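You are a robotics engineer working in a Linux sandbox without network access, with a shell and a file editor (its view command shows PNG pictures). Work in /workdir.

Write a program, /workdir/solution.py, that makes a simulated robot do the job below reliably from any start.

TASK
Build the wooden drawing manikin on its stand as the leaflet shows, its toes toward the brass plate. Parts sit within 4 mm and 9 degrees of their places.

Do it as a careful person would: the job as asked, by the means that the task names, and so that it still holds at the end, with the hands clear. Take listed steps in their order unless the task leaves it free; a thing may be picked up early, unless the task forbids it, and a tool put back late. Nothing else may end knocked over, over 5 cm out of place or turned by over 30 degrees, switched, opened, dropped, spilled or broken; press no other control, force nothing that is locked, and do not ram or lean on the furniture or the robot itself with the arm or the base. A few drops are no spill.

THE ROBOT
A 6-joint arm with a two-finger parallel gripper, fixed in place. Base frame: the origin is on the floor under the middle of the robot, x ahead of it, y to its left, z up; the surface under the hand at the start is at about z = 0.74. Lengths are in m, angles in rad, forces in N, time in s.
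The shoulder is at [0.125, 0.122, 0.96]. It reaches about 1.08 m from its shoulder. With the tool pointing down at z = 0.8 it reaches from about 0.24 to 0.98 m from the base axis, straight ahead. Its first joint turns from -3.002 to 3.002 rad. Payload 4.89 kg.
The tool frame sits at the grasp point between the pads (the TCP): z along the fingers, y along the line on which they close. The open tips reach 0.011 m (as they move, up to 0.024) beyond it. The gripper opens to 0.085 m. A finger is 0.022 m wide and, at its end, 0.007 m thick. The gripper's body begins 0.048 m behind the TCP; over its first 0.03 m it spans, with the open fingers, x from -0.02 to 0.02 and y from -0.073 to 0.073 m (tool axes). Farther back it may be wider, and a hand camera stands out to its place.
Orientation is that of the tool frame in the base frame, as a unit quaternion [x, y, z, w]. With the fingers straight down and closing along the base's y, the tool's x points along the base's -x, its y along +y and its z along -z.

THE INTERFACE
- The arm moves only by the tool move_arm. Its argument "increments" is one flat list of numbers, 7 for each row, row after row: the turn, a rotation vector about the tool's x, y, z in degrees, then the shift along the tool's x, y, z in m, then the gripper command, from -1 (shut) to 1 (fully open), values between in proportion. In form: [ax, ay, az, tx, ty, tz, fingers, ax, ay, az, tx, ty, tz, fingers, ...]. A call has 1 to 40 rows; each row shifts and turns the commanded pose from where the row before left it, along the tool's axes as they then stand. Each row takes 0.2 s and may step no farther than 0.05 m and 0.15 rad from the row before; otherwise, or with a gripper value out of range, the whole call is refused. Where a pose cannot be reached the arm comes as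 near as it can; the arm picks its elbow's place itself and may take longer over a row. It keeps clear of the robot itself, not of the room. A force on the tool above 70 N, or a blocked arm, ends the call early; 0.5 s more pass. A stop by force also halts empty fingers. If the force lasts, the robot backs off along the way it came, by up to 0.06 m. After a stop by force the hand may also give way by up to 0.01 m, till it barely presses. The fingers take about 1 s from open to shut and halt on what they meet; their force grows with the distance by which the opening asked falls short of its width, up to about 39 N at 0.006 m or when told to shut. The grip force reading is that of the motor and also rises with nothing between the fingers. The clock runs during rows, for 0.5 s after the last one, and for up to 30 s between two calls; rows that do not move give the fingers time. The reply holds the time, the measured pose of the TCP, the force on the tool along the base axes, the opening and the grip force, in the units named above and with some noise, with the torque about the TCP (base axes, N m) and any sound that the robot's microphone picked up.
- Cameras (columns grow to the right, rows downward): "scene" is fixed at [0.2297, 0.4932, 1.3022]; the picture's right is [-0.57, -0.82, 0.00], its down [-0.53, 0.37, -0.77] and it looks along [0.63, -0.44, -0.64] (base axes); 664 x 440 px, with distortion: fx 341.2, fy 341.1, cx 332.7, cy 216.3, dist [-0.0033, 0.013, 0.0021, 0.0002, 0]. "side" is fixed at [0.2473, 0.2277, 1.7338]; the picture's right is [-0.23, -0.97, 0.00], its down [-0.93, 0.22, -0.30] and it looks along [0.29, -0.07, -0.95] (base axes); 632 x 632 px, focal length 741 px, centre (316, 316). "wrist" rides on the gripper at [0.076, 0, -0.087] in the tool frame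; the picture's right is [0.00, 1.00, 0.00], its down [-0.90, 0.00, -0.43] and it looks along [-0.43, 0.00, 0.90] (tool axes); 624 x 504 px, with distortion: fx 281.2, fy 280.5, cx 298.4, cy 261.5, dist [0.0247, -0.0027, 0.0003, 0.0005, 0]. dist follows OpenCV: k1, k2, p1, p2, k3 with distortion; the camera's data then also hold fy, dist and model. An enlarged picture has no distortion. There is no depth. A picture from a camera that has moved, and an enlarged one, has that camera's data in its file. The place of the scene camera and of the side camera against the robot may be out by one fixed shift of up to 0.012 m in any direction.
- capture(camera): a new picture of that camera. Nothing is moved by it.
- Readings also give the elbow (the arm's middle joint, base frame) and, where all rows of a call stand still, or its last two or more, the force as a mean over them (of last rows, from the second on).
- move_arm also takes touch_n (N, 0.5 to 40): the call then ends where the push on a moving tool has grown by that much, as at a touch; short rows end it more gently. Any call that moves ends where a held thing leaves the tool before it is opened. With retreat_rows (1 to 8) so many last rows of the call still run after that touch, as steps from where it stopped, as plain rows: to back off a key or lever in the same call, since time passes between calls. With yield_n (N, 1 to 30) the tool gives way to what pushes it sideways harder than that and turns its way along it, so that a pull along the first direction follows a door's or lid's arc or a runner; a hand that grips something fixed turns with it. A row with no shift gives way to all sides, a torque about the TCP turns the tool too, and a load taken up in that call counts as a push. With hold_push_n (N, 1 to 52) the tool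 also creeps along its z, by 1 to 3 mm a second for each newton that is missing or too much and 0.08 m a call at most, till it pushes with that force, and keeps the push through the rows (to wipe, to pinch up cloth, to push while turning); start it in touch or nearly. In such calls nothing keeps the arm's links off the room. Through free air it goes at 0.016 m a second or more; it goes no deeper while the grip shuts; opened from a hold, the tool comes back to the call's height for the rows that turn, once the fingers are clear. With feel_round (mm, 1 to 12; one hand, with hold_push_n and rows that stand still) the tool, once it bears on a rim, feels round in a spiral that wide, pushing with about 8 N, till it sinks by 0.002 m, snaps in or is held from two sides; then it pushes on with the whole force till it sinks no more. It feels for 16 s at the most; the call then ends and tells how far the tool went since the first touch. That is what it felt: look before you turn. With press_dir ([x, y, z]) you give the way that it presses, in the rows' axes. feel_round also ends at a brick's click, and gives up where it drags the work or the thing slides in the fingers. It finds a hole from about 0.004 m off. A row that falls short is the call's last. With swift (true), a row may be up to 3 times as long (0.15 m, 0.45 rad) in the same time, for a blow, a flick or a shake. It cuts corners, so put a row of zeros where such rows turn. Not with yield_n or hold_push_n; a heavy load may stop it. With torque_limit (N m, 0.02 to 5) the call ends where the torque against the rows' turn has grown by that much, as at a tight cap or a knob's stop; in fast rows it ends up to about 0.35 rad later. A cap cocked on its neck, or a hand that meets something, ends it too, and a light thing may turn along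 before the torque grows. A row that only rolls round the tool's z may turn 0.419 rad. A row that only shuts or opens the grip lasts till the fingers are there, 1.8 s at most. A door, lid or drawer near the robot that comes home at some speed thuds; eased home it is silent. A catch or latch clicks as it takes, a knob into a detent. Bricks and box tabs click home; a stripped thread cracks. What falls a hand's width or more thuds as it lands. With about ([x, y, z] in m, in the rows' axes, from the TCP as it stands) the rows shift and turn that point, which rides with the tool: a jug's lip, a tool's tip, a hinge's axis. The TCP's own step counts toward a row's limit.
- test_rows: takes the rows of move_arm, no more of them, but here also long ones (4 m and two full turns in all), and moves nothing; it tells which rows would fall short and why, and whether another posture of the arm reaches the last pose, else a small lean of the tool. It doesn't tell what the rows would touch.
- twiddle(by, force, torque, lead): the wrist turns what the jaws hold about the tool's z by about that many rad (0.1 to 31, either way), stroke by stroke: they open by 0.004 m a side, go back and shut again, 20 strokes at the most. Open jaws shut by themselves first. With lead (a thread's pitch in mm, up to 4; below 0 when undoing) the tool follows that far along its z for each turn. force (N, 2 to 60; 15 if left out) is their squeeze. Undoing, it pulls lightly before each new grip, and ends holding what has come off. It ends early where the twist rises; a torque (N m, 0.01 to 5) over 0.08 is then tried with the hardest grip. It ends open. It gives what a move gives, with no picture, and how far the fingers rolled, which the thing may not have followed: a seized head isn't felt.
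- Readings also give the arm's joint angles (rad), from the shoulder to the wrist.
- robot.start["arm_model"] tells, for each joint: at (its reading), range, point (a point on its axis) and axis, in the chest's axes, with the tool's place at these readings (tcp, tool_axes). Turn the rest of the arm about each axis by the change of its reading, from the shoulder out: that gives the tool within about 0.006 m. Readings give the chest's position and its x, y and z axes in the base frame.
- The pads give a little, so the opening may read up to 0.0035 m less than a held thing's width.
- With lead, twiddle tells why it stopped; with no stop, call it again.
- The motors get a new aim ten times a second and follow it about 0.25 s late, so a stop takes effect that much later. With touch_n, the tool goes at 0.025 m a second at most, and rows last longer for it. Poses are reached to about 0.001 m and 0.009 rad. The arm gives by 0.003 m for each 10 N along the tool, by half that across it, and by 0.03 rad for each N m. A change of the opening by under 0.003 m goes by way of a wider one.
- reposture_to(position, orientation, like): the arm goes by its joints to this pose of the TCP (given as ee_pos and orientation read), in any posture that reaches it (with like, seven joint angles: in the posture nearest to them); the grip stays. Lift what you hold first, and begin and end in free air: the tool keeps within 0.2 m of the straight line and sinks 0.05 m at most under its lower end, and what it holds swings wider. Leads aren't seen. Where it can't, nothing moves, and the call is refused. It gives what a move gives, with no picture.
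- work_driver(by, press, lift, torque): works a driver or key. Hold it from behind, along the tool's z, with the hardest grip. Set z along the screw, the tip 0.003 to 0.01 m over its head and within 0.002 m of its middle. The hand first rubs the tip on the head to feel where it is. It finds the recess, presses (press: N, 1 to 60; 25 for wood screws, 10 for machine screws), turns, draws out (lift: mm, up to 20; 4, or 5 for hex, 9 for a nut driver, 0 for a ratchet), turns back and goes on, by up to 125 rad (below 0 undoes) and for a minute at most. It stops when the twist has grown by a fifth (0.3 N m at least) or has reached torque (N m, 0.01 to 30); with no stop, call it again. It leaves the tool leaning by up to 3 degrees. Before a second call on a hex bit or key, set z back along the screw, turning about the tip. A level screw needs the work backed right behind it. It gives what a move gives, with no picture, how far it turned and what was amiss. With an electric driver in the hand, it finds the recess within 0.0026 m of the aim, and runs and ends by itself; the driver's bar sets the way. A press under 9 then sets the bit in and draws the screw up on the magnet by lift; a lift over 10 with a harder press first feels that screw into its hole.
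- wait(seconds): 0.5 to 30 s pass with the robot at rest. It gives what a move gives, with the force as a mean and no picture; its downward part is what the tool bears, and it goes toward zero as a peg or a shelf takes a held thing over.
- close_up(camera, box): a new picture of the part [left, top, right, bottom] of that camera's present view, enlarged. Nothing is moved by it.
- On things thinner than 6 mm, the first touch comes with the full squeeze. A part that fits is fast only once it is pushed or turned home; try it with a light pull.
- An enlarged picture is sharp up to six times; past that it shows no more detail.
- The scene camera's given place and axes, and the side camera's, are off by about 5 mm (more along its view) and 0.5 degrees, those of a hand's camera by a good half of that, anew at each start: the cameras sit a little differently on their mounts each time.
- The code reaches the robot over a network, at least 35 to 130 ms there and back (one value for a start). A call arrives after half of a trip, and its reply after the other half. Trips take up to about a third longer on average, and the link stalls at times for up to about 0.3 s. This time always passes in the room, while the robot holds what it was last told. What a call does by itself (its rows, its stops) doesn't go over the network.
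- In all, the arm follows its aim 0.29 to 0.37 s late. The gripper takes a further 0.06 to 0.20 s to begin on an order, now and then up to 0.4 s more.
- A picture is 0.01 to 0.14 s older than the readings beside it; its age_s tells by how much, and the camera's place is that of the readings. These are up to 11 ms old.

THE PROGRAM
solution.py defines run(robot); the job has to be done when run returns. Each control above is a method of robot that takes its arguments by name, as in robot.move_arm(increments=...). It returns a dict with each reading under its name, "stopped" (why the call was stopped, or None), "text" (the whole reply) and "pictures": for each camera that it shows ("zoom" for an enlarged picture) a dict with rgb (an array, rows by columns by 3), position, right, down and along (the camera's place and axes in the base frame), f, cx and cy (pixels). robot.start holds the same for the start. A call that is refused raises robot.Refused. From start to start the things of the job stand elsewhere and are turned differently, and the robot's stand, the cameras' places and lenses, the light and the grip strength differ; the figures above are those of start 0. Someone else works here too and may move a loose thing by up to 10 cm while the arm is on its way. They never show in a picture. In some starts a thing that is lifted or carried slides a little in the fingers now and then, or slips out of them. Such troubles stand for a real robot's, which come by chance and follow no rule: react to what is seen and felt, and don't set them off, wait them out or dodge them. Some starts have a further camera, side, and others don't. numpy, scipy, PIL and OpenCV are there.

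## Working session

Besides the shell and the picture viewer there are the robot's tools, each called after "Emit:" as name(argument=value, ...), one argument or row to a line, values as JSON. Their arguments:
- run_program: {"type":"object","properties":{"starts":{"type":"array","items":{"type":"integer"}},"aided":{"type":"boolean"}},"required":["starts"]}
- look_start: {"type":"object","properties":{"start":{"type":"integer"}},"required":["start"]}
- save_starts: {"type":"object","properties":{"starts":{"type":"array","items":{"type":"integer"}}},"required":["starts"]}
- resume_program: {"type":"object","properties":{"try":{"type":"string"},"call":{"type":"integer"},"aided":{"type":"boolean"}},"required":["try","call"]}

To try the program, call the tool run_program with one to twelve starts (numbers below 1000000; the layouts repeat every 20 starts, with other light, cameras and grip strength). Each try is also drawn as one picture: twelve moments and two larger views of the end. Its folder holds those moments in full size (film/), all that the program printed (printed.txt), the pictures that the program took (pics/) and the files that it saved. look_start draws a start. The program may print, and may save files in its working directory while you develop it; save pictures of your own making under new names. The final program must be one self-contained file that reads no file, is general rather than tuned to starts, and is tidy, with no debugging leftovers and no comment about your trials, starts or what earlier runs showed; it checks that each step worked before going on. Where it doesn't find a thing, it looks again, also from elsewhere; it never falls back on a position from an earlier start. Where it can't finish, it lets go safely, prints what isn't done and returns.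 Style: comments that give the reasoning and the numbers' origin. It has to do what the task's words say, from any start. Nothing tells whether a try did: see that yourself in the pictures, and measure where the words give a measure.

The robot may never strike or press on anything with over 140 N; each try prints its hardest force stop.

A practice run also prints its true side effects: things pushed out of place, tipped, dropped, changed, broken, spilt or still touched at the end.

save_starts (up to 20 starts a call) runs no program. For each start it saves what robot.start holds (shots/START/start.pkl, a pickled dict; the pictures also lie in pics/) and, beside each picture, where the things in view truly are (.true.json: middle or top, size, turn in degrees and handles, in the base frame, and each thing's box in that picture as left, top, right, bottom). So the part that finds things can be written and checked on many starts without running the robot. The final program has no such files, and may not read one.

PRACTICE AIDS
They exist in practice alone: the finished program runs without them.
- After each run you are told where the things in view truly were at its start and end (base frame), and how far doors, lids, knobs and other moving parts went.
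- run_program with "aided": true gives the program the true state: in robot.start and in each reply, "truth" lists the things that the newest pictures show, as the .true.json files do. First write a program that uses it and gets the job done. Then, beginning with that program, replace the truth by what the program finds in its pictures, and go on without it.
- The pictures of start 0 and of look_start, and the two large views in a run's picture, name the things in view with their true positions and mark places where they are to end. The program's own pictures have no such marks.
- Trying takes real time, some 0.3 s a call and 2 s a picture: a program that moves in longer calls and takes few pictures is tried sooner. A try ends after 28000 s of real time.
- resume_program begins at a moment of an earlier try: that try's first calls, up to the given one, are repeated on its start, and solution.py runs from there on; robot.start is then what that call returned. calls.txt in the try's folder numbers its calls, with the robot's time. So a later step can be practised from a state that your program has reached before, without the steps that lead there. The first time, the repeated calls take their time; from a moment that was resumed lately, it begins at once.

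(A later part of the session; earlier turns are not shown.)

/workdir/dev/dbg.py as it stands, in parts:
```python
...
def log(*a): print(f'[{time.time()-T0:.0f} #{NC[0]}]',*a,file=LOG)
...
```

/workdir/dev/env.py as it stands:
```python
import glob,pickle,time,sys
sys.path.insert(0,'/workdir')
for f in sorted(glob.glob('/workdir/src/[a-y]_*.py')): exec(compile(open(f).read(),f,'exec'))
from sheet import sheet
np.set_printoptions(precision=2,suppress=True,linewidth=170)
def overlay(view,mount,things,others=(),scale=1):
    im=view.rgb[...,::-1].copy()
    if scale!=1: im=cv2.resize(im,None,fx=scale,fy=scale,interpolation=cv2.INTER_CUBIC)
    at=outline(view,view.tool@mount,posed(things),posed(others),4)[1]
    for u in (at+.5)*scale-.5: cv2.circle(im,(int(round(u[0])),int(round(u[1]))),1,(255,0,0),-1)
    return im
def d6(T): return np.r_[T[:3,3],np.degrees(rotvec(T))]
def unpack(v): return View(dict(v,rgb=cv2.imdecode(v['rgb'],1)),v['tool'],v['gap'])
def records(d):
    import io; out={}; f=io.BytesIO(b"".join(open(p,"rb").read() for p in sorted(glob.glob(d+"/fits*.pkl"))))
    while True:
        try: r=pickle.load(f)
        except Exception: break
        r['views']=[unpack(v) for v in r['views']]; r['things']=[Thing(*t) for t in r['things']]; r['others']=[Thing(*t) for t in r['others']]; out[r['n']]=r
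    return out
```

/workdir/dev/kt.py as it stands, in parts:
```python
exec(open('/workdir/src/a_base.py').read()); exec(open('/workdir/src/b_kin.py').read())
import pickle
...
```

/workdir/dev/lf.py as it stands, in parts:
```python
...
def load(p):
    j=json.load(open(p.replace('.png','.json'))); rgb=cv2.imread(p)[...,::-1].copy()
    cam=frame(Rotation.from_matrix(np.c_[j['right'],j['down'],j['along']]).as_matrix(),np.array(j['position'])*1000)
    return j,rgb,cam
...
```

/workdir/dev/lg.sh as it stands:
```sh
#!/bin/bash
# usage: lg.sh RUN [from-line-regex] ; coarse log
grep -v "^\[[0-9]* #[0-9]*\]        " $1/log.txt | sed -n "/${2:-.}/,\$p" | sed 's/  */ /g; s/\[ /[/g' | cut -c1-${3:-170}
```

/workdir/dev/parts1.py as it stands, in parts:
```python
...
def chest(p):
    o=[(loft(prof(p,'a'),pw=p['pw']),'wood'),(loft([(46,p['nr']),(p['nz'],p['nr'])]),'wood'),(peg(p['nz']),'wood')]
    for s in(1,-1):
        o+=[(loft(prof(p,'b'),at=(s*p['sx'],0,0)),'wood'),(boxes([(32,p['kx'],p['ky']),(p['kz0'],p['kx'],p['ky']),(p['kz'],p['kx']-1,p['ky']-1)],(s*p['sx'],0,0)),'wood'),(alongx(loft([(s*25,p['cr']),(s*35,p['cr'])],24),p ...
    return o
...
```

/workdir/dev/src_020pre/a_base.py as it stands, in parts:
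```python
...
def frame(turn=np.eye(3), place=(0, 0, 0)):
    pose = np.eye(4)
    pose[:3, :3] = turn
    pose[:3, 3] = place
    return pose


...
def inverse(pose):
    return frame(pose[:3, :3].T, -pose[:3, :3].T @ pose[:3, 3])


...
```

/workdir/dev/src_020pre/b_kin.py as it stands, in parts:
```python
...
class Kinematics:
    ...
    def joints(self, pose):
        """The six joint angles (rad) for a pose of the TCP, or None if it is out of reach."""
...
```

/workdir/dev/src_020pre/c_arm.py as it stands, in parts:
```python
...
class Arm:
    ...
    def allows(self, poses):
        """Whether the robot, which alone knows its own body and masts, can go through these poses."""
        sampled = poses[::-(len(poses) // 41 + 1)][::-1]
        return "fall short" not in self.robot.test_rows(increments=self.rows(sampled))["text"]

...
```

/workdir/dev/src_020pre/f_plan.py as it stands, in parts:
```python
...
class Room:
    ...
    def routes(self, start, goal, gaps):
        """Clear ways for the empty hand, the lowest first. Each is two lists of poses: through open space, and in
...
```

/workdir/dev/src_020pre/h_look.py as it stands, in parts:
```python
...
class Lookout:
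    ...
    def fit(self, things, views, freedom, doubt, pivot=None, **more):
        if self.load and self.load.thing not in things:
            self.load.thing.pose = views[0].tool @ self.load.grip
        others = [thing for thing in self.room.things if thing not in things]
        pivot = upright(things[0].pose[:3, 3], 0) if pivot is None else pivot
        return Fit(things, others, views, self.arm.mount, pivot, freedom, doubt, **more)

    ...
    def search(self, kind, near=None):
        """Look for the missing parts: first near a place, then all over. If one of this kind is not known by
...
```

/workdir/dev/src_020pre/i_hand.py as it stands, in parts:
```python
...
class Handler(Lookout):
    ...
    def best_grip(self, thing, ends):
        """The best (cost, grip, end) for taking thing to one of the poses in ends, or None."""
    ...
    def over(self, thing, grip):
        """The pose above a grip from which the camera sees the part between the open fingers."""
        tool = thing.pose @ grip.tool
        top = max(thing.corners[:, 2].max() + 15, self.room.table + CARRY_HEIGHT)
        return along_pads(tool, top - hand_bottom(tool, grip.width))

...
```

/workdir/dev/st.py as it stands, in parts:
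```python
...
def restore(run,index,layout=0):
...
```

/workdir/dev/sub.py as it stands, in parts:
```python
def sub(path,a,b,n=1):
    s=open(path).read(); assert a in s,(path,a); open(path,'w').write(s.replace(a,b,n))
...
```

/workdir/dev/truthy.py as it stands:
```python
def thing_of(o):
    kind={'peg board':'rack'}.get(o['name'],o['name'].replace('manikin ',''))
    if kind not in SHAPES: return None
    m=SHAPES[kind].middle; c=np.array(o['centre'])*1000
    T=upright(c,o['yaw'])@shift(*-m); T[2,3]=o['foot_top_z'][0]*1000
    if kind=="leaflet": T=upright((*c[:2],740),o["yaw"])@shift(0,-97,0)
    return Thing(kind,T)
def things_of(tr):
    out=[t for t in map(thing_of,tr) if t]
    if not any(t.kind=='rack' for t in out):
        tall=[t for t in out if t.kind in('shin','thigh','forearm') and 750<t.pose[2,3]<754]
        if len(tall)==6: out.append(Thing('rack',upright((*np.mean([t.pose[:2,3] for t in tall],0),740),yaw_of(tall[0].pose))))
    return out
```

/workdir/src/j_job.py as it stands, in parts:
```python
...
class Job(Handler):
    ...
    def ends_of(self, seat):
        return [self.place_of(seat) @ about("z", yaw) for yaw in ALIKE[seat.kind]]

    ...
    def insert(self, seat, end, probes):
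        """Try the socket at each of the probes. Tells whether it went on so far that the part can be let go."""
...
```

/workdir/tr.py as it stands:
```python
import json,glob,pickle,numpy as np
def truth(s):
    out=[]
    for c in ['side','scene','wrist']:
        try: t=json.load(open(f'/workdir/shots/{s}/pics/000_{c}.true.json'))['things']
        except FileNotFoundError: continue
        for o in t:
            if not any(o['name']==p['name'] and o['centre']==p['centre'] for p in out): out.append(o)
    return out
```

Emit:
run_program(
  starts=[215,210,214,201,208,109],
  aided=true,
)

```text
start 215: the program crashed; ended at 730 s after 397 calls; force stops 0; side effects: mk arm1 is still touched; picture: runs/021_start215/film.png
truly, at the start (base frame, m): manikin stand middle [0.504, -0.382, 0.856], turned -121.0 degrees; manikin foot middle [0.592, -0.223, 0.75], turned 102.0 degrees; manikin foot middle [0.503, -0.143, 0.75], turned 6.0 degrees; manikin shin middle [0.647, -0.304, 0.786], turned -135.0 degrees; manikin shin middle [0.781, -0.269, 0.786], turned -135.0 degrees; manikin thigh middle [0.738, -0.311, 0.787], turned -135.0 degrees; manikin thigh middle [0.696, -0.354, 0.787], turned -135.0 degrees; manikin pelvis middle [0.427, -0.238, 0.754], turned -138.0 degrees; manikin waist ball middle [0.428, -0.531, 0.749], turned 119.0 degrees; manikin chest middle [0.375, -0.447, 0.773], turned 144.0 degrees; manikin head middle [0.336, -0.57, 0.76], turned -44.0 degrees; manikin upper arm middle [0.364, -0.295, 0.752], turned -145.0 degrees; manikin forearm middle [0.732, -0.219, 0.784], turned -135.0 degrees; manikin upper arm middle [0.229, -0.411, 0.752], turned -144.0 degrees; manikin forearm middle [0.689, -0.262, 0.784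], turned -135.0 degrees; peg board middle [0.714, -0.286, 0.749], turned -135.0 degrees
truly, at the end (base frame, m): manikin stand middle [0.504, -0.382, 0.856], turned -120.0 degrees; manikin foot middle [0.491, -0.393, 0.77], turned -121.0 degrees; manikin foot middle [0.507, -0.365, 0.77], turned -120.0 degrees; manikin shin middle [0.501, -0.399, 0.814], turned -76.0 degrees; manikin shin middle [0.517, -0.371, 0.814], turned -110.0 degrees; manikin thigh middle [0.517, -0.371, 0.873], turned 165.0 degrees; manikin thigh middle [0.501, -0.399, 0.873], turned -151.0 degrees; manikin pelvis middle [0.509, -0.385, 0.912], turned -120.0 degrees; manikin waist ball middle [0.509, -0.385, 0.935], turned 60.0 degrees; manikin chest middle [0.509, -0.385, 0.977], turned -120.0 degrees; manikin head middle [0.509, -0.385, 1.02], turned -30.0 degrees; manikin upper arm middle [0.364, -0.295, 0.752], turned -145.0 degrees; manikin forearm middle [0.732, -0.219, 0.784], turned -135.0 degrees; manikin upper arm middle [0.229, -0.41, 0.768], turned -144.0 degrees; manikin forearm middle [0.689, -0.262, 0.784], turned -135.0 degrees; leaflet middle [0.51, -0.734, 0.873], turned -140.0 degrees
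Trying again: the foot was not caught between the fingers.
Traceback (most recent call last):
  File "solution.py", line 2415, in run
    try: j.build()
         ~~~~~~~^^
  File "solution.py", line 2343, in _
    try: r=f(self,*a,**k)
           ~^^^^^^^^^^^^^
  File "solution.py", line 2261, in build
    self.step(seat)
    ~~~~~~~~~^^^^^^
  File "solution.py", line 2343, in _
    try: r=f(self,*a,**k)
           ~^^^^^^^^^^^^^
  File "solution.py", line 2228, in step
    self.place(seat)
    ~~~~~~~~~~^^^^^^
  File "solution.py", line 2163, in place
    self.reach(hover)
    ~~~~~~~~~~^^^^^^^
  File "solution.py", line 1851, in reach
    elif way := self.way_to(goal, opening):
                ~~~~~~~~~~~^^^^^^^^^^^^^^^
  File "solution.py", line 1388, in way_to
    return next((way for way in itertools.islice(ways, 6) if arm.allows(way[0] + way[1])), None)
  File "solution.py", line 1388, in <genexpr>
    return next((way for way in itertools.islice(ways, 6) if arm.allows(way[0] + way[1])), None)
                                                             ~~~~~~~~~~^^^^^^^^^^^^^^^^^
  File "solution.py", line 242, in allows
    return "fall short" not in self.robot.test_rows(increments=self.rows(sampled))["text"]
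                               ~~~~~~~~~~~~~~~~~~~~^^^^^^^^^^^^^^^^^^^^^^^^^^^^^^^
  File "solution.py", line 2321, in call
    flush(); r=getattr(s.r,n)(**k); NC[0]+=1; s.last=r
               ~~~~~~~~~~~~~~^^^^^
Refused: increments must be a list of 7 to 280 entries

start 210: the program ran to its end; ended at 574 s after 344 calls; force stops 0; side effects: none; picture: runs/021_start210/film.png
truly, at the start (base frame, m): manikin stand middle [0.578, -0.27, 0.856], turned -71.0 degrees; manikin foot middle [0.618, -0.415, 0.75], turned -8.0 degrees; manikin foot middle [0.91, -0.291, 0.75], turned -85.0 degrees; manikin shin middle [0.735, -0.203, 0.786], turned -111.0 degrees; manikin shin middle [0.844, -0.117, 0.786], turned -111.0 degrees; manikin thigh middle [0.822, -0.172, 0.787], turned -111.0 degrees; manikin thigh middle [0.801, -0.228, 0.787], turned -111.0 degrees; manikin pelvis middle [0.47, -0.63, 0.754], turned 53.0 degrees; manikin waist ball middle [0.345, -0.587, 0.749], turned -55.0 degrees; manikin chest middle [0.544, -0.474, 0.773], turned -100.0 degrees; manikin head middle [0.288, -0.489, 0.76], turned -123.0 degrees; manikin upper arm middle [0.419, -0.329, 0.752], turned -170.0 degrees; manikin forearm middle [0.779, -0.091, 0.784], turned -111.0 degrees; manikin upper arm middle [0.448, -0.553, 0.752], turned -159.0 degrees; manikin forearm middle [0.757, -0.147, 0.784], turned -111.0 degrees; peg board middle [0.79, -0.16, 0.749], turned -111.0 degrees
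truly, at the end (base frame, m): manikin stand middle [0.578, -0.27, 0.856], turned -71.0 degrees; manikin foot middle [0.578, -0.287, 0.77], turned -70.0 degrees; manikin foot middle [0.734, -0.289, 0.75], turned -138.0 degrees; manikin shin middle [0.735, -0.203, 0.786], turned -111.0 degrees; manikin shin middle [0.844, -0.117, 0.786], turned -111.0 degrees; manikin thigh middle [0.822, -0.172, 0.787], turned -111.0 degrees; manikin thigh middle [0.801, -0.228, 0.787], turned -111.0 degrees; manikin pelvis middle [0.47, -0.63, 0.754], turned 53.0 degrees; manikin waist ball middle [0.345, -0.587, 0.749], turned -55.0 degrees; manikin chest middle [0.544, -0.474, 0.773], turned -100.0 degrees; manikin head middle [0.288, -0.489, 0.76], turned -123.0 degrees; manikin upper arm middle [0.419, -0.329, 0.752], turned -170.0 degrees; manikin forearm middle [0.779, -0.091, 0.784], turned -111.0 degrees; manikin upper arm middle [0.448, -0.553, 0.752], turned -159.0 degrees; manikin forearm middle [0.757, -0.147, 0.784], turned -111.0 degrees; peg board middle [0.79, -0.16, 0.749], turned -111.0 degrees
Trying again: the arm did not arrive (stopped in row 13: the held thing left the tool; the commanded pose is now the measured one).
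Trying again: the foot slipped out of the fingers.
stopped the stand is not to be found

start 214: the program ran to its end; ended at 955 s after 607 calls; force stops 0; side effects: none; picture: runs/021_start214/film.png
truly, at the start (base frame, m): manikin stand middle [0.528, -0.217, 0.856], turned 9.0 degrees; manikin foot middle [0.582, 0.065, 0.75], turned 175.0 degrees; manikin foot middle [0.682, -0.011, 0.75], turned 107.0 degrees; manikin shin middle [0.693, -0.145, 0.786], turned -132.0 degrees; manikin shin middle [0.825, -0.103, 0.786], turned -132.0 degrees; manikin thigh middle [0.785, -0.147, 0.787], turned -132.0 degrees; manikin thigh middle [0.745, -0.192, 0.787], turned -132.0 degrees; manikin pelvis middle [0.426, -0.331, 0.754], turned -76.0 degrees; manikin waist ball middle [0.421, -0.089, 0.749], turned -4.0 degrees; manikin chest middle [0.703, -0.309, 0.773], turned -120.0 degrees; manikin head middle [0.361, -0.498, 0.76], turned 91.0 degrees; manikin upper arm middle [0.364, -0.277, 0.752], turned -113.0 degrees; manikin forearm middle [0.774, -0.056, 0.784], turned -132.0 degrees; manikin upper arm middle [0.264, -0.265, 0.752], turned -118.0 degrees; manikin forearm middle [0.733, -0.1, 0.784], turned -132.0 degrees; leaflet middle [0.504, -0.584, 0.873], turned -140.0 degrees
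truly, at the end (base frame, m): manikin stand middle [0.528, -0.217, 0.856], turned 9.0 degrees; manikin foot middle [0.513, -0.224, 0.77], turned 9.0 degrees; manikin foot middle [0.545, -0.219, 0.77], turned 9.0 degrees; manikin shin middle [0.511, -0.213, 0.814], turned -123.0 degrees; manikin shin middle [0.543, -0.208, 0.814], turned -160.0 degrees; manikin thigh middle [0.543, -0.208, 0.873], turned -148.0 degrees; manikin thigh middle [0.511, -0.214, 0.873], turned 170.0 degrees; manikin pelvis middle [0.527, -0.211, 0.912], turned 9.0 degrees; manikin waist ball middle [0.527, -0.211, 0.935], turned 9.0 degrees; manikin chest middle [0.527, -0.211, 0.977], turned -171.0 degrees; manikin head middle [0.527, -0.211, 1.02], turned 106.0 degrees; manikin upper arm middle [0.46, -0.221, 0.989], turned -171.0 degrees; manikin forearm middle [0.432, -0.226, 1.022], turned -171.0 degrees; manikin upper arm middle [0.593, -0.2, 0.989], turned 9.0 degrees; manikin forearm middle [0.622, -0.196, 1.022], turned -171.0 degrees
stopped the stand is not to be found

start 201: the program ran to its end; ended at 1038 s after 868 calls; force stops 0; side effects: none; picture: runs/021_start201/film.png
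truly, at the start (base frame, m): manikin stand middle [0.48, -0.331, 0.856], turned -128.0 degrees; manikin foot middle [0.644, -0.065, 0.75], turned 111.0 degrees; manikin foot middle [0.787, -0.152, 0.75], turned 30.0 degrees; manikin shin middle [0.733, -0.337, 0.786], turned -158.0 degrees; manikin shin middle [0.87, -0.357, 0.786], turned -158.0 degrees; manikin thigh middle [0.814, -0.379, 0.787], turned -158.0 degrees; manikin thigh middle [0.759, -0.402, 0.787], turned -158.0 degrees; manikin pelvis middle [0.651, -0.441, 0.754], turned 91.0 degrees; manikin waist ball middle [0.263, -0.578, 0.749], turned 75.0 degrees; manikin chest middle [0.509, -0.488, 0.773], turned -129.0 degrees; manikin head middle [0.358, -0.285, 0.76], turned -15.0 degrees; manikin upper arm middle [0.373, -0.538, 0.752], turned -122.0 degrees; manikin forearm middle [0.844, -0.292, 0.784], turned -158.0 degrees; manikin upper arm middle [0.307, -0.467, 0.752], turned -126.0 degrees; manikin forearm middle [0.788, -0.314, 0.784], turned -158.0 degrees; peg board middle [0.801, -0.347, 0.749], turned -158.0 degrees
truly, at the end (base frame, m): manikin stand middle [0.48, -0.331, 0.856], turned -128.0 degrees; manikin foot middle [0.485, -0.315, 0.77], turned -128.0 degrees; manikin foot middle [0.466, -0.341, 0.77], turned -128.0 degrees; manikin shin middle [0.475, -0.348, 0.814], turned 179.0 degrees; manikin shin middle [0.495, -0.322, 0.814], turned -176.0 degrees; manikin thigh middle [0.495, -0.323, 0.873], turned 162.0 degrees; manikin thigh middle [0.475, -0.348, 0.873], turned -143.0 degrees; manikin pelvis middle [0.485, -0.335, 0.912], turned 52.0 degrees; manikin waist ball middle [0.485, -0.335, 0.935], turned 52.0 degrees; manikin chest middle [0.485, -0.335, 0.977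], turned -128.0 degrees; manikin head middle [0.485, -0.335, 1.02], turned -30.0 degrees; manikin upper arm middle [0.443, -0.388, 0.989], turned -128.0 degrees; manikin forearm middle [0.425, -0.411, 1.022], turned -128.0 degrees; manikin upper arm middle [0.527, -0.282, 0.989], turned 52.0 degrees; manikin forearm middle [0.545, -0.26, 1.022], turned -127.0 degrees; leaflet middle [0.57, -0.776, 0.873], turned -138.0 degrees
Trying again: the foot was not caught between the fingers.
stopped the stand is not to be found

start 208: the program ran to its end; ended at 1057 s after 594 calls; force stops 0; side effects: none; picture: runs/021_start208/film.png
truly, at the start (base frame, m): manikin stand middle [0.561, -0.305, 0.856], turned -29.0 degrees; manikin foot middle [0.556, -0.107, 0.75], turned -11.0 degrees; manikin foot middle [0.588, 0.083, 0.75], turned 85.0 degrees; manikin shin middle [0.665, -0.069, 0.786], turned -143.0 degrees; manikin shin middle [0.803, -0.053, 0.786], turned -143.0 degrees; manikin thigh middle [0.755, -0.089, 0.787], turned -143.0 degrees; manikin thigh middle [0.707, -0.125, 0.787], turned -143.0 degrees; manikin pelvis middle [0.311, -0.56, 0.754], turned -174.0 degrees; manikin waist ball middle [0.294, -0.46, 0.749], turned -98.0 degrees; manikin chest middle [0.204, -0.497, 0.773], turned 23.0 degrees; manikin head middle [0.486, -0.204, 0.76], turned 51.0 degrees; manikin upper arm middle [0.381, -0.354, 0.752], turned -131.0 degrees; manikin forearm middle [0.761, 0.003, 0.784], turned -143.0 degrees; manikin upper arm middle [0.342, -0.294, 0.752], turned -157.0 degrees; manikin forearm middle [0.713, -0.033, 0.784], turned -143.0 degrees; peg board middle [0.734, -0.061, 0.749], turned -143.0 degrees
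truly, at the end (base frame, m): manikin stand middle [0.561, -0.305, 0.856], turned -29.0 degrees; manikin foot middle [0.545, -0.302, 0.77], turned -29.0 degrees; manikin foot middle [0.573, -0.318, 0.77], turned -30.0 degrees; manikin shin middle [0.55, -0.292, 0.814], turned -171.0 degrees; manikin shin middle [0.579, -0.308, 0.814], turned 163.0 degrees; manikin thigh middle [0.579, -0.308, 0.873], turned 176.0 degrees; manikin thigh middle [0.55, -0.292, 0.873], turned 178.0 degrees; manikin pelvis middle [0.564, -0.3, 0.912], turned 151.0 degrees; manikin waist ball middle [0.564, -0.3, 0.935], turned -29.0 degrees; manikin chest middle [0.564, -0.3, 0.977], turned 151.0 degrees; manikin head middle [0.564, -0.3, 1.02], turned 8.0 degrees; manikin upper arm middle [0.623, -0.332, 0.989], turned -29.0 degrees; manikin forearm middle [0.648, -0.346, 1.022], turned 151.0 degrees; manikin upper arm middle [0.505, -0.267, 0.989], turned 151.0 degrees; manikin forearm middle [0.479, -0.253, 1.022], turned 151.0 degrees; leaflet middle [0.634, -0.539, 0.873], turned -140.0 degrees
stopped the stand is not to be found

start 109: the program ran to its end; ended at 983 s after 631 calls; force stops 0; side effects: none; picture: runs/021_start109/film.png
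truly, at the start (base frame, m): manikin stand middle [0.386, 0.114, 0.856], turned 150.0 degrees; manikin foot middle [0.408, 0.298, 0.75], turned 130.0 degrees; manikin foot middle [0.667, 0.429, 0.75], turned 123.0 degrees; manikin shin middle [0.64, 0.182, 0.786], turned -80.0 degrees; manikin shin middle [0.687, 0.313, 0.786], turned -80.0 degrees; manikin thigh middle [0.697, 0.254, 0.787], turned -80.0 degrees; manikin thigh middle [0.708, 0.195, 0.787], turned -80.0 degrees; manikin pelvis middle [0.625, -0.21, 0.754], turned 97.0 degrees; manikin waist ball middle [0.581, 0.057, 0.749], turned -31.0 degrees; manikin chest middle [0.504, -0.143, 0.773], turned -93.0 degrees; manikin head middle [0.587, -0.071, 0.76], turned 144.0 degrees; manikin upper arm middle [0.412, -0.038, 0.752], turned -93.0 degrees; manikin forearm middle [0.618, 0.3, 0.784], turned -80.0 degrees; manikin upper arm middle [0.432, -0.135, 0.752], turned -61.0 degrees; manikin forearm middle [0.629, 0.241, 0.784], turned -80.0 degrees; peg board middle [0.663, 0.248, 0.749], turned -80.0 degrees
truly, at the end (base frame, m): manikin stand middle [0.386, 0.114, 0.856], turned 150.0 degrees; manikin foot middle [0.375, 0.127, 0.77], turned 150.0 degrees; manikin foot middle [0.403, 0.111, 0.77], turned 150.0 degrees; manikin shin middle [0.369, 0.117, 0.814], turned -17.0 degrees; manikin shin middle [0.397, 0.101, 0.814], turned -49.0 degrees; manikin thigh middle [0.369, 0.117, 0.873], turned -6.0 degrees; manikin thigh middle [0.397, 0.101, 0.873], turned -138.0 degrees; manikin pelvis middle [0.383, 0.109, 0.912], turned 150.0 degrees; manikin waist ball middle [0.383, 0.109, 0.935], turned -30.0 degrees; manikin chest middle [0.383, 0.109, 0.977], turned -30.0 degrees; manikin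 head middle [0.383, 0.109, 1.02], turned 129.0 degrees; manikin upper arm middle [0.325, 0.143, 0.989], turned 150.0 degrees; manikin forearm middle [0.299, 0.157, 1.022], turned -30.0 degrees; manikin upper arm middle [0.442, 0.076, 0.989], turned -30.0 degrees; manikin forearm middle [0.467, 0.061, 1.022], turned -30.0 degrees
Trying again: there is no clear way.
Trying again: there is no clear way.
Trying again: there is no clear way.
Trying again: there is no clear way.
stopped the stand is not to be found
```

```bash
cd /workdir; for s in 214 208 210; do echo "== $s"; dev/lg.sh runs/021_start$s . 190 | grep -A1 "MEASURE\|measure_stand\|turn_stand\|scene" | grep -v "^--" | tail -14; done
```

```text
== 214
[31 #17] scene stand [526.68 -216.27 856.5 ] 9 leaflet [504.21 -585.82] -140 rack [759.17 -124.15 746. ] cast [1.01 1.01 0.98]
[31 #17] MEASURE STAND
[63 #40] fit2 turn_stand stand [-3.95 0.1 0. 0. 0. 39.75] match 0.83 worst 0.66 786 of [0.82 0.82 0.82 0.52 0.51 0.46 0.47 0.5 0.57 0.58 0.57 0.5 ]
[63 #40] fit3 measure_stand stand [0.21 0.71 0.35 0. 0. -0.2 ] match 0.86 worst 0.73 3312 T [0. -0.3 -0.9] [0.86 0.4 2.49 0.06 0.07 -0.05]
[63 #40] stand [528. -216.68 856.85] 8.9 table 740.35
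[1487 #524] MEASURE STAND
[1527 #547] fit160 turn_stand stand [-0.86 -1.81 -0. 0. 0. -0.17] match 0.84 worst 0.75 889 of [0.84 0.46 0.3 0.28 0.28 0.28 0.29 0.35 0.3 0.53 0.27 0.3 ]
[1536 #547] fit161 measure_stand stand [0. 0. 0. 0. 0. 0.] match 0.00 worst 0.00 0 T [-3.85e+28 4.55e+29 -9.00e-01] [0. 0. 0. 0. 0. 0.]
[1575 #607] TROUBLE in measure_stand : the stand is not to be found
== 208
[31 #13] MEASURE STAND
[68 #36] fit2 turn_stand stand [0.51 -0.68 0. 0. 0. -1.63] match 0.72 worst 0.42 833 of [0.72 0.71 0.71 0.53 0.45 0.44 0.45 0.46 0.45 0.41 0.48 0.49]
[68 #36] fit3 measure_stand stand [-0.22 0.47 0.24 0. 0. -0.64] match 0.84 worst 0.72 3432 T [-0.5 0. -0.7] [1.45 -2.8 2.91 -0.11 -0.2 0.16]
[68 #36] stand [561.47 -305.04 856.75] -29.3 table 740.25
[1318 #500] MEASURE STAND
[1359 #523] fit145 turn_stand stand [-1.96 -2.89 0. 0. 0. -2.38] match 0.78 worst 0.75 923 of [0.78 0.44 0.25 0.28 0.3 0.31 0.33 0.3 0.34 0.51 0.28 0.29]
[1360 #523] fit146 measure_stand stand [0. 0. 0. 0. 0. 0.] match 0.00 worst 0.00 0 T [-3.5 -5.2 -0.7] [0. 0. 0. 0. 0. 0.]
[1413 #546] fit147 turn_stand stand [0. 0. 0. 0. 0. 0.] match 0.00 worst 0.00 0 of [0. 0. 0. 0. 0. 0. 0. 0. 0. 0. 0. 0.]
[1414 #546] fit148 measure_stand stand [0. 0. 0. 0. 0. 0.] match 0.00 worst 0.00 0 T [-4. -7.4 -0.7] [0. 0. 0. 0. 0. 0.]
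[1463 #569] fit149 turn_stand stand [0. 0. 0. 0. 0. 0.] match 0.00 worst 0.00 0 of [0. 0. 0. 0. 0. 0. 0. 0. 0. 0. 0. 0.]
[1464 #569] fit150 measure_stand stand [0. 0. 0. 0. 0. 0.] match 0.00 worst 0.00 0 T [-2.7 -5.3 -0.7] [0. 0. 0. 0. 0. 0.]
[1511 #592] fit151 turn_stand stand [0. 0. 0. 0. 0. 0.] match 0.00 worst 0.00 0 of [0. 0. 0. 0. 0. 0. 0. 0. 0. 0. 0. 0.]
[1512 #592] fit152 measure_stand stand [0. 0. 0. 0. 0. 0.] match 0.00 worst 0.00 0 T [-3.8 -7. 115.8] [0. 0. 0. 0. 0. 0.]
[1512 #592] TROUBLE in measure_stand : the stand is not to be found
== 210
[695 #226] fit36 measure_stand stand [0. 0. 0. 0. 0. 0.] match 0.00 worst 0.00 0 T [-5.5 -1.3 -1. ] [0. 0. 0. 0. 0. 0.]
[776 #249] ! <genexpr> follow travel gap 4.5 F [-0.2, -0.7, 0.2] z 0.9932 STOP stopped in row 13: the held thing left the tool; the commanded pose is now the measured one {'heard': 'thud'}
[776 #249] TROUBLE in measure_stand : the arm did not arrive (stopped in row 13: the held thing left the tool; the commanded pose is now the measured one)
[776 #249] UNLOAD gap 4.5 [652. -282. 993.]
[777 #250] MEASURE STAND
[812 #273] fit37 turn_stand stand [0. 0. 0. 0. 0. 0.] match 0.00 worst 0.00 0 of [0. 0. 0. 0. 0. 0. 0. 0. 0. 0. 0. 0.]
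[812 #273] fit38 measure_stand stand [0. 0. 0. 0. 0. 0.] match 0.00 worst 0.00 0 T [-6. -2.4 -1. ] [0. 0. 0. 0. 0. 0.]
[851 #296] fit39 turn_stand stand [0. 0. 0. 0. 0. 0.] match 0.00 worst 0.00 0 of [0. 0. 0. 0. 0. 0. 0. 0. 0. 0. 0. 0.]
[851 #296] fit40 measure_stand stand [0. 0. 0. 0. 0. 0.] match 0.00 worst 0.00 0 T [-6.4 -2.8 -1. ] [0. 0. 0. 0. 0. 0.]
[891 #319] fit41 turn_stand stand [0. 0. 0. 0. 0. 0.] match 0.00 worst 0.00 0 of [0. 0. 0. 0. 0. 0. 0. 0. 0. 0. 0. 0.]
[891 #319] fit42 measure_stand stand [0. 0. 0. 0. 0. 0.] match 0.00 worst 0.00 0 T [-5.6 -2.4 -1. ] [0. 0. 0. 0. 0. 0.]
[929 #342] fit43 turn_stand stand [0. 0. 0. 0. 0. 0.] match 0.00 worst 0.00 0 of [0. 0. 0. 0. 0. 0. 0. 0. 0. 0. 0. 0.]
[929 #342] fit44 measure_stand stand [0. 0. 0. 0. 0. 0.] match 0.00 worst 0.00 0 T [-6. -2.6 -1. ] [0. 0. 0. 0. 0. 0.]
[929 #342] TROUBLE in measure_stand : the stand is not to be found
```

```bash
cd /workdir; cat > /tmp/e.py <<'E'
import sys; sys.path.insert(0,'dev')
from sub import *
sub('src/a_base.py',"    return frame(pose[:3, :3].T, -pose[:3, :3].T @ pose[:3, 3])\n","    return np.linalg.inv(pose)\n")
sub('src/c_arm.py',"sampled = poses[::-(len(poses) // 41 + 1)][::-1]","sampled = poses[::-((len(poses) + 39) // 40)][::-1]")
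E
python3 /tmp/e.py; for s in 215 201; do echo "== $s"; grep -B12 -A12 "not caught" runs/021_start$s/log.txt | sed 's/  */ /g' | cut -c1-170; done; echo == 109;  dev/lg.sh runs/021_start109 . 170 | grep -B5 -A3 "no clear way" | head -50; echo == 210; dev/lg.sh runs/021_start210 . 170 | sed -n '/===== foot/,/fit36/p' | tail -22
```

```text
== 215
[268 #123] feel [ 0.23 -0.61 -0.01] F [-0.13 0.62 0.2 ] TOUCH 
[271 #124] fit24 held foot gap 46.8 T [0.4 0.2 0.1]
[271 #124] insert -> True calls 3 [ 0.23 -0.61 -0.01]
[273 #125] fingers let_go place gap 55.8 F [0.3, 0.3, -0.2] z 0.7877 
[276 #127] fit25 check_seat foot [ 0.2 -0.27 -0.31 -0.16 2.72 -0.02] match 0.86 258 T [0.4 0.8 0.4]
[276 #127] home foot [ 0.2 -0.3 -0.3 -0.2 2.7 -0. ]
[276 #127] ===== foot
[278 #127] take foot [ 592. -222. 750.] lean 0 cost 17 w 46.7 pitch 30 com [ 6. -2. 19.]
[283 #130] fingers reach take gap 55.8 F [0.2, -0.1, 0.4] z 0.8572 
[285 #132] fit26 take foot [ 0.71 -0.49 -0.03 0. 0. 0.35] match 0.75 297 T [-0.5 -0.1 0.1]
[290 #135] fingers take _ gap 0.0 F [0.4, -1.2, 0.5] z 0.7669 
[293 #136] fingers take _ gap 55.1 F [-1.1, -0.2, 0.1] z 0.7669 
[294 #137] TROUBLE in take : the foot was not caught between the fingers
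[294 #137] FORGET foot [ 592. -223. 750.]
[294 #137] ===== foot
[294 #137] scan [ 592. -223.] 0 missing 1
[298 #140] fingers scan _ gap 85.0 F [-0.6, -0.3, -0.3] z 1.1302 
[301 #142] fit27 scan rack [ 0.72 -0.78 0. 0. 0. 0.03] match 1.00 worst 1.00 172 T?
[307 #146] fit28 identify foot [-0.61 -0.25 -0. 0. 0. 2.77] match 0.97 worst 0.97 160 T [-0.3 -0.2 0.1] of [0.97 0.68]
[307 #146] identify [ 644. -192.] 0.98 -> foot [ 646.3 -192.8 749.9] 103 lean 0
[310 #146] take foot [ 646. -193. 750.] lean 0 cost 17 w 46.7 pitch 30 com [ 6. -2. 19.]
[314 #149] fingers reach take gap 56.5 F [-0.3, -1.3, -0.1] z 0.8443 
[315 #150] fit29 take foot [-0.08 -0.04 -0.03 0. 0. 0.42] match 0.73 300 T [-0.2 -0.1 0.1]
[323 #153] fingers take _ gap 46.9 F [0.4, 0.1, 0.2] z 0.7682 
[390 #158] fit30 held foot gap 46.9 T [-0.4 0. 0.3]
== 201
[407 #425] identify [ 421. -245.] 0.92 -> none
[419 #431] fit20 leaning_part foot [ 2.78 -1.19 -6.86 -2.86 7.19 3.69] match 0.13 worst 0.10 161 T [227.5 180.5 17.5] of [0.13 0.11 0.09 0.1 0.1 0.11 0.09 0.11 0.07 0.08 
[419 #431] LEANING 3 -> None flat was None
[419 #431] identify [ 405. -220.] 0.00 -> none
[429 #434] fit22 identify foot [-0.44 -0.65 0.02 0. 0. 1.42] match 0.86 worst 0.75 150 T [-0.5 -0.3 0.3] of [0.86 0.45 0.49 0.62]
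[429 #434] identify [637. -69.] 0.91 -> foot [644.5 -64.7 749.7] 111 lean 0
[448 #434] ===== foot
[455 #434] take foot [645. -65. 750.] lean 0 cost 17 w 46.7 pitch 30 com [ 6. 2. 19.]
[473 #437] fingers reach take gap 56.4 F [-0.3, -0.5, 1.0] z 0.8454 
[475 #438] fit23 take foot [-0.61 -0.24 -0.03 0. 0. -0.43] match 0.94 301 T [ 0.1 -0. 0.3]
[482 #441] fingers take _ gap 0.0 F [-0.2, 0.2, -0.6] z 0.7678 
[483 #442] fingers take _ gap 56.2 F [0.1, 0.0, -0.7] z 0.7678 
[485 #443] TROUBLE in take : the foot was not caught between the fingers
[485 #443] FORGET foot [644. -65. 750.]
[485 #443] ===== foot
[485 #443] scan [644. -65.] 0 missing 1
[490 #446] fingers scan _ gap 85.1 F [1.5, 0.2, 0.1] z 1.1347 
[494 #450] identify [940. -58.] 0.91 -> none
[498 #453] fit24 identify foot [-0.38 -0.46 -0.01 0. 0. 4.71] match 0.89 worst 0.87 147 T [-0.6 -0.1 0.3] of [0.89 0.44 0.45 0.53 0.71 0.52]
[498 #453] identify [641. 24.] 0.93 -> foot [641.6 25.1 749.7] 105 lean 0
[508 #453] take foot [642. 25. 750.] lean 0 cost 17 w 46.7 pitch 30 com [ 6. 2. 19.]
[517 #456] fingers reach take gap 56.2 F [-0.8, 0.4, -0.7] z 0.845 
[518 #457] fit25 take foot [-0.68 -0.13 -0.03 0. 0. -0.2 ] match 0.93 301 T [0.1 0.1 0.3]
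[527 #460] fingers take _ gap 47.3 F [-0.4, -0.5, 0.1] z 0.7688 
[569 #466] fit26 held foot gap 47.3 T [-0.2 1. 0.3]
== 109
[565 #234] insert -> True calls 3 [0.49 -0.25 0.02]
[571 #237] fit63 check_seat thigh [-0.32 0.21 -0.35 0.15 0.03 0.26] match 0.95 219 T [-0.1 0.2 0.3]
[571 #237] home thigh [-0.3 0.2 -0.4 0.1 0. 0.3]
[571 #237] ===== thigh
[577 #237] take thigh [708. 195. 787.] lean 0 cost 13 w 24.7 pitch 30 com [-2. 0. 9.]
[583 #243] TROUBLE in take : there is no clear way
[583 #243] ===== thigh
[587 #243] take thigh [708. 195. 787.] lean 0 cost 13 w 24.7 pitch 30 com [-2. -0. 9.]
[593 #249] TROUBLE in take : there is no clear way
[593 #249] ===== thigh
[597 #249] take thigh [708. 195. 787.] lean 0 cost 13 w 24.7 pitch 30 com [-2. -0. 9.]
[603 #255] TROUBLE in take : there is no clear way
[603 #255] ===== thigh
[607 #255] take thigh [708. 195. 787.] lean 0 cost 13 w 24.7 pitch 30 com [-2. 0. 9.]
[613 #261] TROUBLE in take : there is no clear way
[613 #261] ===== thigh
[617 #261] take thigh [708. 195. 787.] lean 0 cost 14 w 24.7 pitch 30 com [-2. -0. 9.]
[627 #266] fit64 take thigh [0.02 0.55 -0. 0. 0. -0.74] match 0.98 261 T [-0.5 -0.3 -0. ]
== 210
[223 #116] fit20 stand_has_moved stand [-1.75 1.97 -0.03 0. 0. 0.18] match 0.64 203
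[225 #117] fit21 take foot [0.53 -0.13 -0.03 0. 0. 0.42] match 0.90 301 T [-0.2 0.5 -0.5]
[278 #127] fit22 held foot gap 47.0 T [-0. 0. -0.9]
[280 #128] fit23 stand_has_moved stand [0.97 -2.51 -0.01 0. 0. -2.36] match 0.88 92
[287 #130] fit24 held foot gap 47.0 T [-0.3 0.2 -0.8]
[289 #131] fit25 stand_has_moved stand [-0.81 1.97 -0.01 0. 0. 1.23] match 0.80 208
[308 #137] fit26 held foot gap 47.0 T [0.2 0.2 -0.3]
[308 #137] insert -> True calls 6 [-0.05 0.24 0.83]
[312 #140] fit27 check_seat foot [-0.56 -0.05 -0.58 -0.11 -1.11 0.07] match 0.97 162 T [0.6 -0.4 0. ]
[312 #140] home foot [-0.6 -0.1 -0.6 -0.1 -1.1 0.1]
[312 #140] ===== foot
[315 #140] take foot [909. -291. 751.] lean 0 cost 17 w 46.7 pitch 30 com [6. 2. 19.]
[328 #145] fit28 take foot [0.27 -0.26 -0.02 0. 0. -0.48] match 0.74 297 T [0.3 0.3 -0.5]
[365 #153] fit29 held foot gap 47.2 T [0.2 0.3 -0.3]
[370 #154] fit30 stand_has_moved stand [-1.35 -1.1 -0.01 0. 0. 4.73] match 0.81 74
[370 #154] MEASURE STAND
[498 #178] fit31 turn_stand stand [1.17 -1.55 -0. 0. 0. -18.44] match 0.89 worst 0.78 829 of [0.89 0.89 0.89 0.56 0.56 0.58 0.56 0.53 0.49 0.5 0.48 0.53]
[499 #178] fit32 measure_stand stand [0. 0. 0. 0. 0. 0.] match 0.00 worst 0.00 0 T [-5.2 -1.8 -1. ] [0. 0. 0. 0. 0. 0.]
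[603 #202] fit33 turn_stand stand [0. 0. 0. 0. 0. 0.] match 0.00 worst 0.00 0 of [0. 0. 0. 0. 0. 0. 0. 0. 0. 0. 0. 0.]
[603 #202] fit34 measure_stand stand [0. 0. 0. 0. 0. 0.] match 0.00 worst 0.00 0 T [-5.5 -2. -1. ] [0. 0. 0. 0. 0. 0.]
[695 #226] fit35 turn_stand stand [0. 0. 0. 0. 0. 0.] match 0.00 worst 0.00 0 of [0. 0. 0. 0. 0. 0. 0. 0. 0. 0. 0. 0.]
[695 #226] fit36 measure_stand stand [0. 0. 0. 0. 0. 0.] match 0.00 worst 0.00 0 T [-5.5 -1.3 -1. ] [0. 0. 0. 0. 0. 0.]
```

```bash
cd /workdir; grep -H "stand_has_moved" runs/01[89]*/log.txt runs/021*/log.txt | python3 -c "
import sys,re,numpy as np
n=0
for l in sys.stdin:
    m=re.search(r'runs/(\S+)/log.*fit(\d+) stand_has_moved stand \[(.*?)\] match ([0-9.]+) (\d+)',l)
    if not m: continue
    v=np.array(m[3].split(),float); n+=1
    if int(m[5])>=40 and (np.hypot(v[0],v[1])>4.5 or abs(v[5])>2.8 or float(m[4])<0.55): print(m[1],m[2],v[[0,1,5]],m[4],m[5])
print(n)
"; sed -n 236,246p runs/021_start109/calls.txt | cut -c1-300
```

```text
018_start0 85 [ 2.64 -1.46 -2.89] 0.91 47
019_start100 26 [-0.89  2.3   0.11] 0.06 290
019_start100 35 [ 0.07 -0.31 -0.25] 0.18 310
019_start100 42 [ 2.38  0.43 -0.25] 0.05 301
019_start105 37 [-2.19 -3.99  0.84] 0.67 123
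019_start114 29 [-0.48 -0.94 -0.57] 0.14 304
019_start114 89 [-3.23 -7.59 -1.13] 0.85 54
019_start114 96 [-3.13 -6.31 -1.89] 0.80 55
019_start114 103 [-3.09 -7.52 -1.08] 0.78 54
019_start114 110 [-3.09 -8.34 -0.57] 0.82 55
019_start114 117 [-2.82 -8.13  0.62] 0.80 55
019_start114 126 [-3.74 -8.67 -0.69] 0.77 60
021_start109 140 [-3.16 -3.56 -1.93] 0.77 44
021_start201 52 [-2.91  3.51  1.03] 0.67 42
021_start210 30 [-1.35 -1.1   4.73] 0.81 74
694
236 382.4 s move_arm
237 382.4 s close_up
238 388.4 s test_rows
239 388.6 s test_rows
240 388.7 s test_rows
241 388.8 s test_rows
242 388.9 s test_rows
243 389.0 s test_rows
244 393.8 s test_rows
245 394.0 s test_rows
246 394.1 s test_rows
```

```bash
cd /workdir; ls runs/021_start109 | grep -v "^ov_" | head; cat dev/st.py; cat > /tmp/v.py <<'E'
exec(open('dev/st.py').read())
S=pickle.load(open('runs/021_start109/states.pkl','rb'))
print([(i,s['call']) for i,s in enumerate(S)])
E
python3 /tmp/v.py
```

```text
calls.txt
film
film.png
fits1.pkl
log.txt
pics
printed.txt
solution.py
states.pkl
"""restore(run, index) -> a dry Job in the state at the start of that step"""
__name__='x'
src=open('/workdir/dev/dry.py').read()
exec(src[:src.index("if __name__")])
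def restore(run,index,layout=0):
    S=pickle.load(open(f'/workdir/runs/{run}/states.pkl','rb'))[index]
    j=setup(layout); room,arm=j.room,j.arm
    arm.kin=room.kin=Kinematics(S['start']); arm.mount=S['mount']; room.table=S['table']
    room.things=[Thing(*t) for t in S['things']]
    room.stand,room.rack,room.leaflet=[next(t for t in room.things if t.kind==k) for k in('stand','rack','leaflet')]
    room.built=[room.stand]
    parts=[room.things[i] for i in S['seats'] if i is not None]
    for seat in j.seats:
        c=[t for t in parts if t.kind==seat.kind and (not seat.carrier or seat.carrier.part) and np.linalg.norm(t.pose[:3,3]-j.place_of(seat)[:3,3])<6]
        if c: seat.part=c[0]; room.built.append(c[0])
    arm.aim=arm.pose=S['aim']; arm.gap=arm.opening=S['opening']; arm.joints=arm.kin.joints(arm.aim)
    return j
[(0, 93), (1, 120), (2, 157), (3, 185), (4, 211), (5, 237), (6, 243), (7, 249), (8, 255), (9, 261), (10, 287), (11, 311), (12, 338), (13, 365), (14, 389), (15, 435), (16, 484), (17, 560)]
```

```bash
cd /workdir; cat dev/dry.py | head -60; cat > /tmp/v.py <<'E'
exec(open('dev/st.py').read())
for idx in (5,9):
    j=restore('021_start109',idx,9); room,arm=j.room,j.arm
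    seat=[s for s in j.seats if not s.part][0]
    t=[t for t in j.loose if t.kind=='thigh'][0]
    if idx==9: j.misses=[]
    c,g,e=j.best_grip(t,j.ends_of(seat)); goal=j.over(t,g)
    print('aim',arm.aim[:3,3],arm.kin.joints(arm.aim),'goal',goal[:3,3],arm.kin.joints(goal), 'chest',arm.kin.chest[:3,3])
    for w in itertools.islice(room.routes(arm.aim,goal,(arm.gap,g.width+9)),2):
        P=w[0]+w[1]; print(len(P))
        for p in P[::2]: print('  ',p[:3,3],arm.kin.joints(p))
    break
E
python3 /tmp/v.py
```

```text
exec(open('/workdir/dev/env.py').read()); exec(open('/workdir/dev/truthy.py').read())
from tr import truth
def setup(s):
    class R: start=pickle.load(open(f'/workdir/shots/{s}/start.pkl','rb'))
    j=Job(R); room=j.room; arm=j.arm
    room.things=[t for t in things_of(truth(s))]
    room.stand,room.rack=[next(t for t in room.things if t.kind==k) for k in('stand','rack')]
    if not any(t.kind=='leaflet' for t in room.things):
        a=unit((room.rack.middle-room.stand.middle)*(1,1,0)); b=bearing_of(a)+180+20
        room.things.append(Thing('leaflet',upright(room.stand.pose[:3,3],b)@shift(200,260,0)))
        while min(np.linalg.norm(t.middle-room.things[-1].middle) if abs(moved(inverse(room.things[-1].pose),t.middle)[0])>260 else -moved(inverse(room.things[-1].pose),t.middle)[1] for t in room.things[:-1])<70: room.things[-1].pose=room.things[-1].pose@shift(0,10,0)
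    room.leaflet=min([t for t in room.things if t.kind=='leaflet'],key=lambda t:np.linalg.norm(t.middle-room.stand.middle))
    room.built=[room.stand]; j.missing=[]; j.rows=0; j.hi=[]; j.bad=[]; j.carry=0
    def follow(p,**k):
        j.rows+=len(p)+4.5; arm.aim=arm.pose=p[-1]; q=arm.kin.joints(p[-1]); arm.joints=arm.joints if q is None else q
        if j.load: j.hi.append(max((q@j.load.grip)[2,3] for q in p)-740); j.carry+=len(p)+4.5
        return False
    arm.follow=follow; arm.learn_aim=lambda:None; arm.allows=lambda p:True
    arm.picture=lambda box=None:np.linalg.norm((arm.pose@arm.mount)[:3,3]-room.stand.pose[:3,3]); j.stand_has_moved=lambda:False
    def slid():
        j.load.thing.pose=arm.pose@j.load.grip; return False
    j.load_has_slid=slid
    def fingers(o): arm.gap=arm.opening=o if o else j.w
    arm.fingers=fingers
    j.fit=lambda *a,**k:type('F',(),dict(match=.9,points=100,change=np.eye(4)))
    take=j.take
    def lose(t):
        r=max(rests(t.kind),key=lambda r:r[2,:3]@t.pose[2,:3]); t.pose=upright((*t.middle[:2],room.table),yaw_of(t.pose@inverse(r)))@r
    def tk(t,g):
        j.w=g.width; take(t,g)
        if g.cost>45: j.bad.append(f'{t.kind} w{g.width} cost {g.cost:.0f}')
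    j.take=tk; j.takes=[]; j.lose=lose
    def press(seat,end):
        arm.aim=arm.pose=end@inverse(j.load.grip); c=room.clearance(arm.aim,j.load.gap+9,but=j.load.thing,going_up=True)
        if c<5 or arm.joints[2]>2.65: j.bad.append(f'{seat.kind} clear {c:.1f} q3 {arm.kin.joints(arm.aim)[2]:.2f}')
        return 0
    j.press=press
    sd=j.set_down
    def set_down(e): j.bad.append(f'half {j.load.thing.kind} {lean_of(e[0]):.0f}'); sd(e)
    j.set_down=set_down
    vf=j.view_from
    def view_from(*a):
        r=vf(*a); who=sys._getframe(1).f_code.co_name
        if not r and who in('measure_carrier','side_views'): j.bad.append('no '+who)
        return r
    j.view_from=view_from
    arm.aim=arm.pose=about('z',15)@shift(540,0,1130)@pointing(180,0)
    return j
def fill(j,seat):
    for _ in range(7):
        try: j.step(seat)
        except Trouble as e:
            j.bad.append(f'{seat.kind}: {e}'); break
        if seat.part: return True
    t=j.load.thing if j.load else next(t for t in j.loose if t.kind==seat.kind); j.load=None
    t.pose=j.place_of(seat)@seat.sag; seat.part=t; j.room.built.append(t); j.arm.aim=j.arm.pose=about('z',15)@shift(540,0,1130)@pointing(180,0)
    return False
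if __name__=='__main__':
  for s in map(int,sys.argv[1:]):
    j=setup(s); t0=time.time(); tops=[]; j.order_legs()
aim [366.5  118.64 939.72] [ 0.21 -0.4   2.64  2.64  1.91  0.66] goal [709.78 196.93 863.42] [ 0.23  0.8   1.15  1.57  1.94 -0.73] chest [ 60.1  -0.1 960.1]
28
   [366.5  118.64 968.42] [ 0.21 -0.48  2.58  2.51  1.91  0.66]
   [366.5  118.64 968.42] [ 0.21 -0.48  2.58  2.51  1.91  0.66]
   [301.51 156.08 968.42] [ 0.46 -0.57  2.59  2.33  2.    0.91]
   [236.53 193.53 968.42] [ 0.76 -0.58  2.55  2.14  2.07  1.25]
   [236.53 193.53 968.42] [ 0.76 -0.58  2.55  2.14  2.07  1.25]
   [ 294.53  220.44 1005.78] [ 0.69 -0.39  2.33  2.02  2.05  0.96]
   [ 360.78  241.71 1031.09] [ 0.61 -0.2   2.11  1.91  2.03  0.68]
   [ 432.75  254.7  1043.61] [ 0.53 -0.02  1.89  1.8   2.02  0.4 ]
   [ 507.29  257.44 1043.12] [0.46 0.17 1.67 1.69 2.   0.12]
   [ 580.81  248.76 1029.85] [ 0.38  0.35  1.45  1.58  1.98 -0.17]
   [ 649.55  228.37 1004.55] [ 0.3   0.54  1.23  1.46  1.96 -0.45]
   [709.78 196.93 968.42] [ 0.23  0.72  1.01  1.35  1.94 -0.73]
   [709.78 196.93 968.42] [ 0.23  0.72  1.01  1.35  1.94 -0.73]
   [709.78 196.93 898.42] [ 0.23  0.77  1.12  1.5   1.94 -0.73]
31
   [366.5  118.64 968.42] [ 0.21 -0.48  2.58  2.51  1.91  0.66]
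   [366.5  118.64 968.42] [ 0.21 -0.48  2.58  2.51  1.91  0.66]
   [301.51 156.08 968.42] [ 0.46 -0.57  2.59  2.33  2.    0.91]
   [236.53 193.53 968.42] [ 0.76 -0.58  2.55  2.14  2.07  1.25]
   [236.53 193.53 968.42] [ 0.76 -0.58  2.55  2.14  2.07  1.25]
   [ 295.57  229.85 1013.18] [ 0.71 -0.39  2.32  2.03  2.06  1.04]
   [ 362.41  263.01 1044.66] [ 0.66 -0.19  2.08  1.93  2.04  0.84]
   [ 434.7   290.5  1062.02] [ 0.6  -0.    1.85  1.83  2.03  0.64]
   [ 509.62  310.27 1064.97] [0.55 0.19 1.61 1.73 2.02 0.43]
   [ 584.    320.81 1053.79] [0.5  0.38 1.38 1.63 2.   0.23]
   [ 637.79  303.95 1031.31] [ 0.43  0.51  1.22  1.54  1.99 -0.01]
   [ 670.26  263.94 1006.85] [ 0.35  0.6   1.13  1.46  1.97 -0.3 ]
   [697.92 220.09 981.43] [ 0.27  0.68  1.05  1.39  1.95 -0.59]
   [709.78 196.93 968.42] [ 0.23  0.72  1.01  1.35  1.94 -0.73]
   [709.78 196.93 933.42] [ 0.23  0.74  1.07  1.43  1.94 -0.73]
   [709.78 196.93 863.42] [ 0.23  0.8   1.15  1.57  1.94 -0.73]
```

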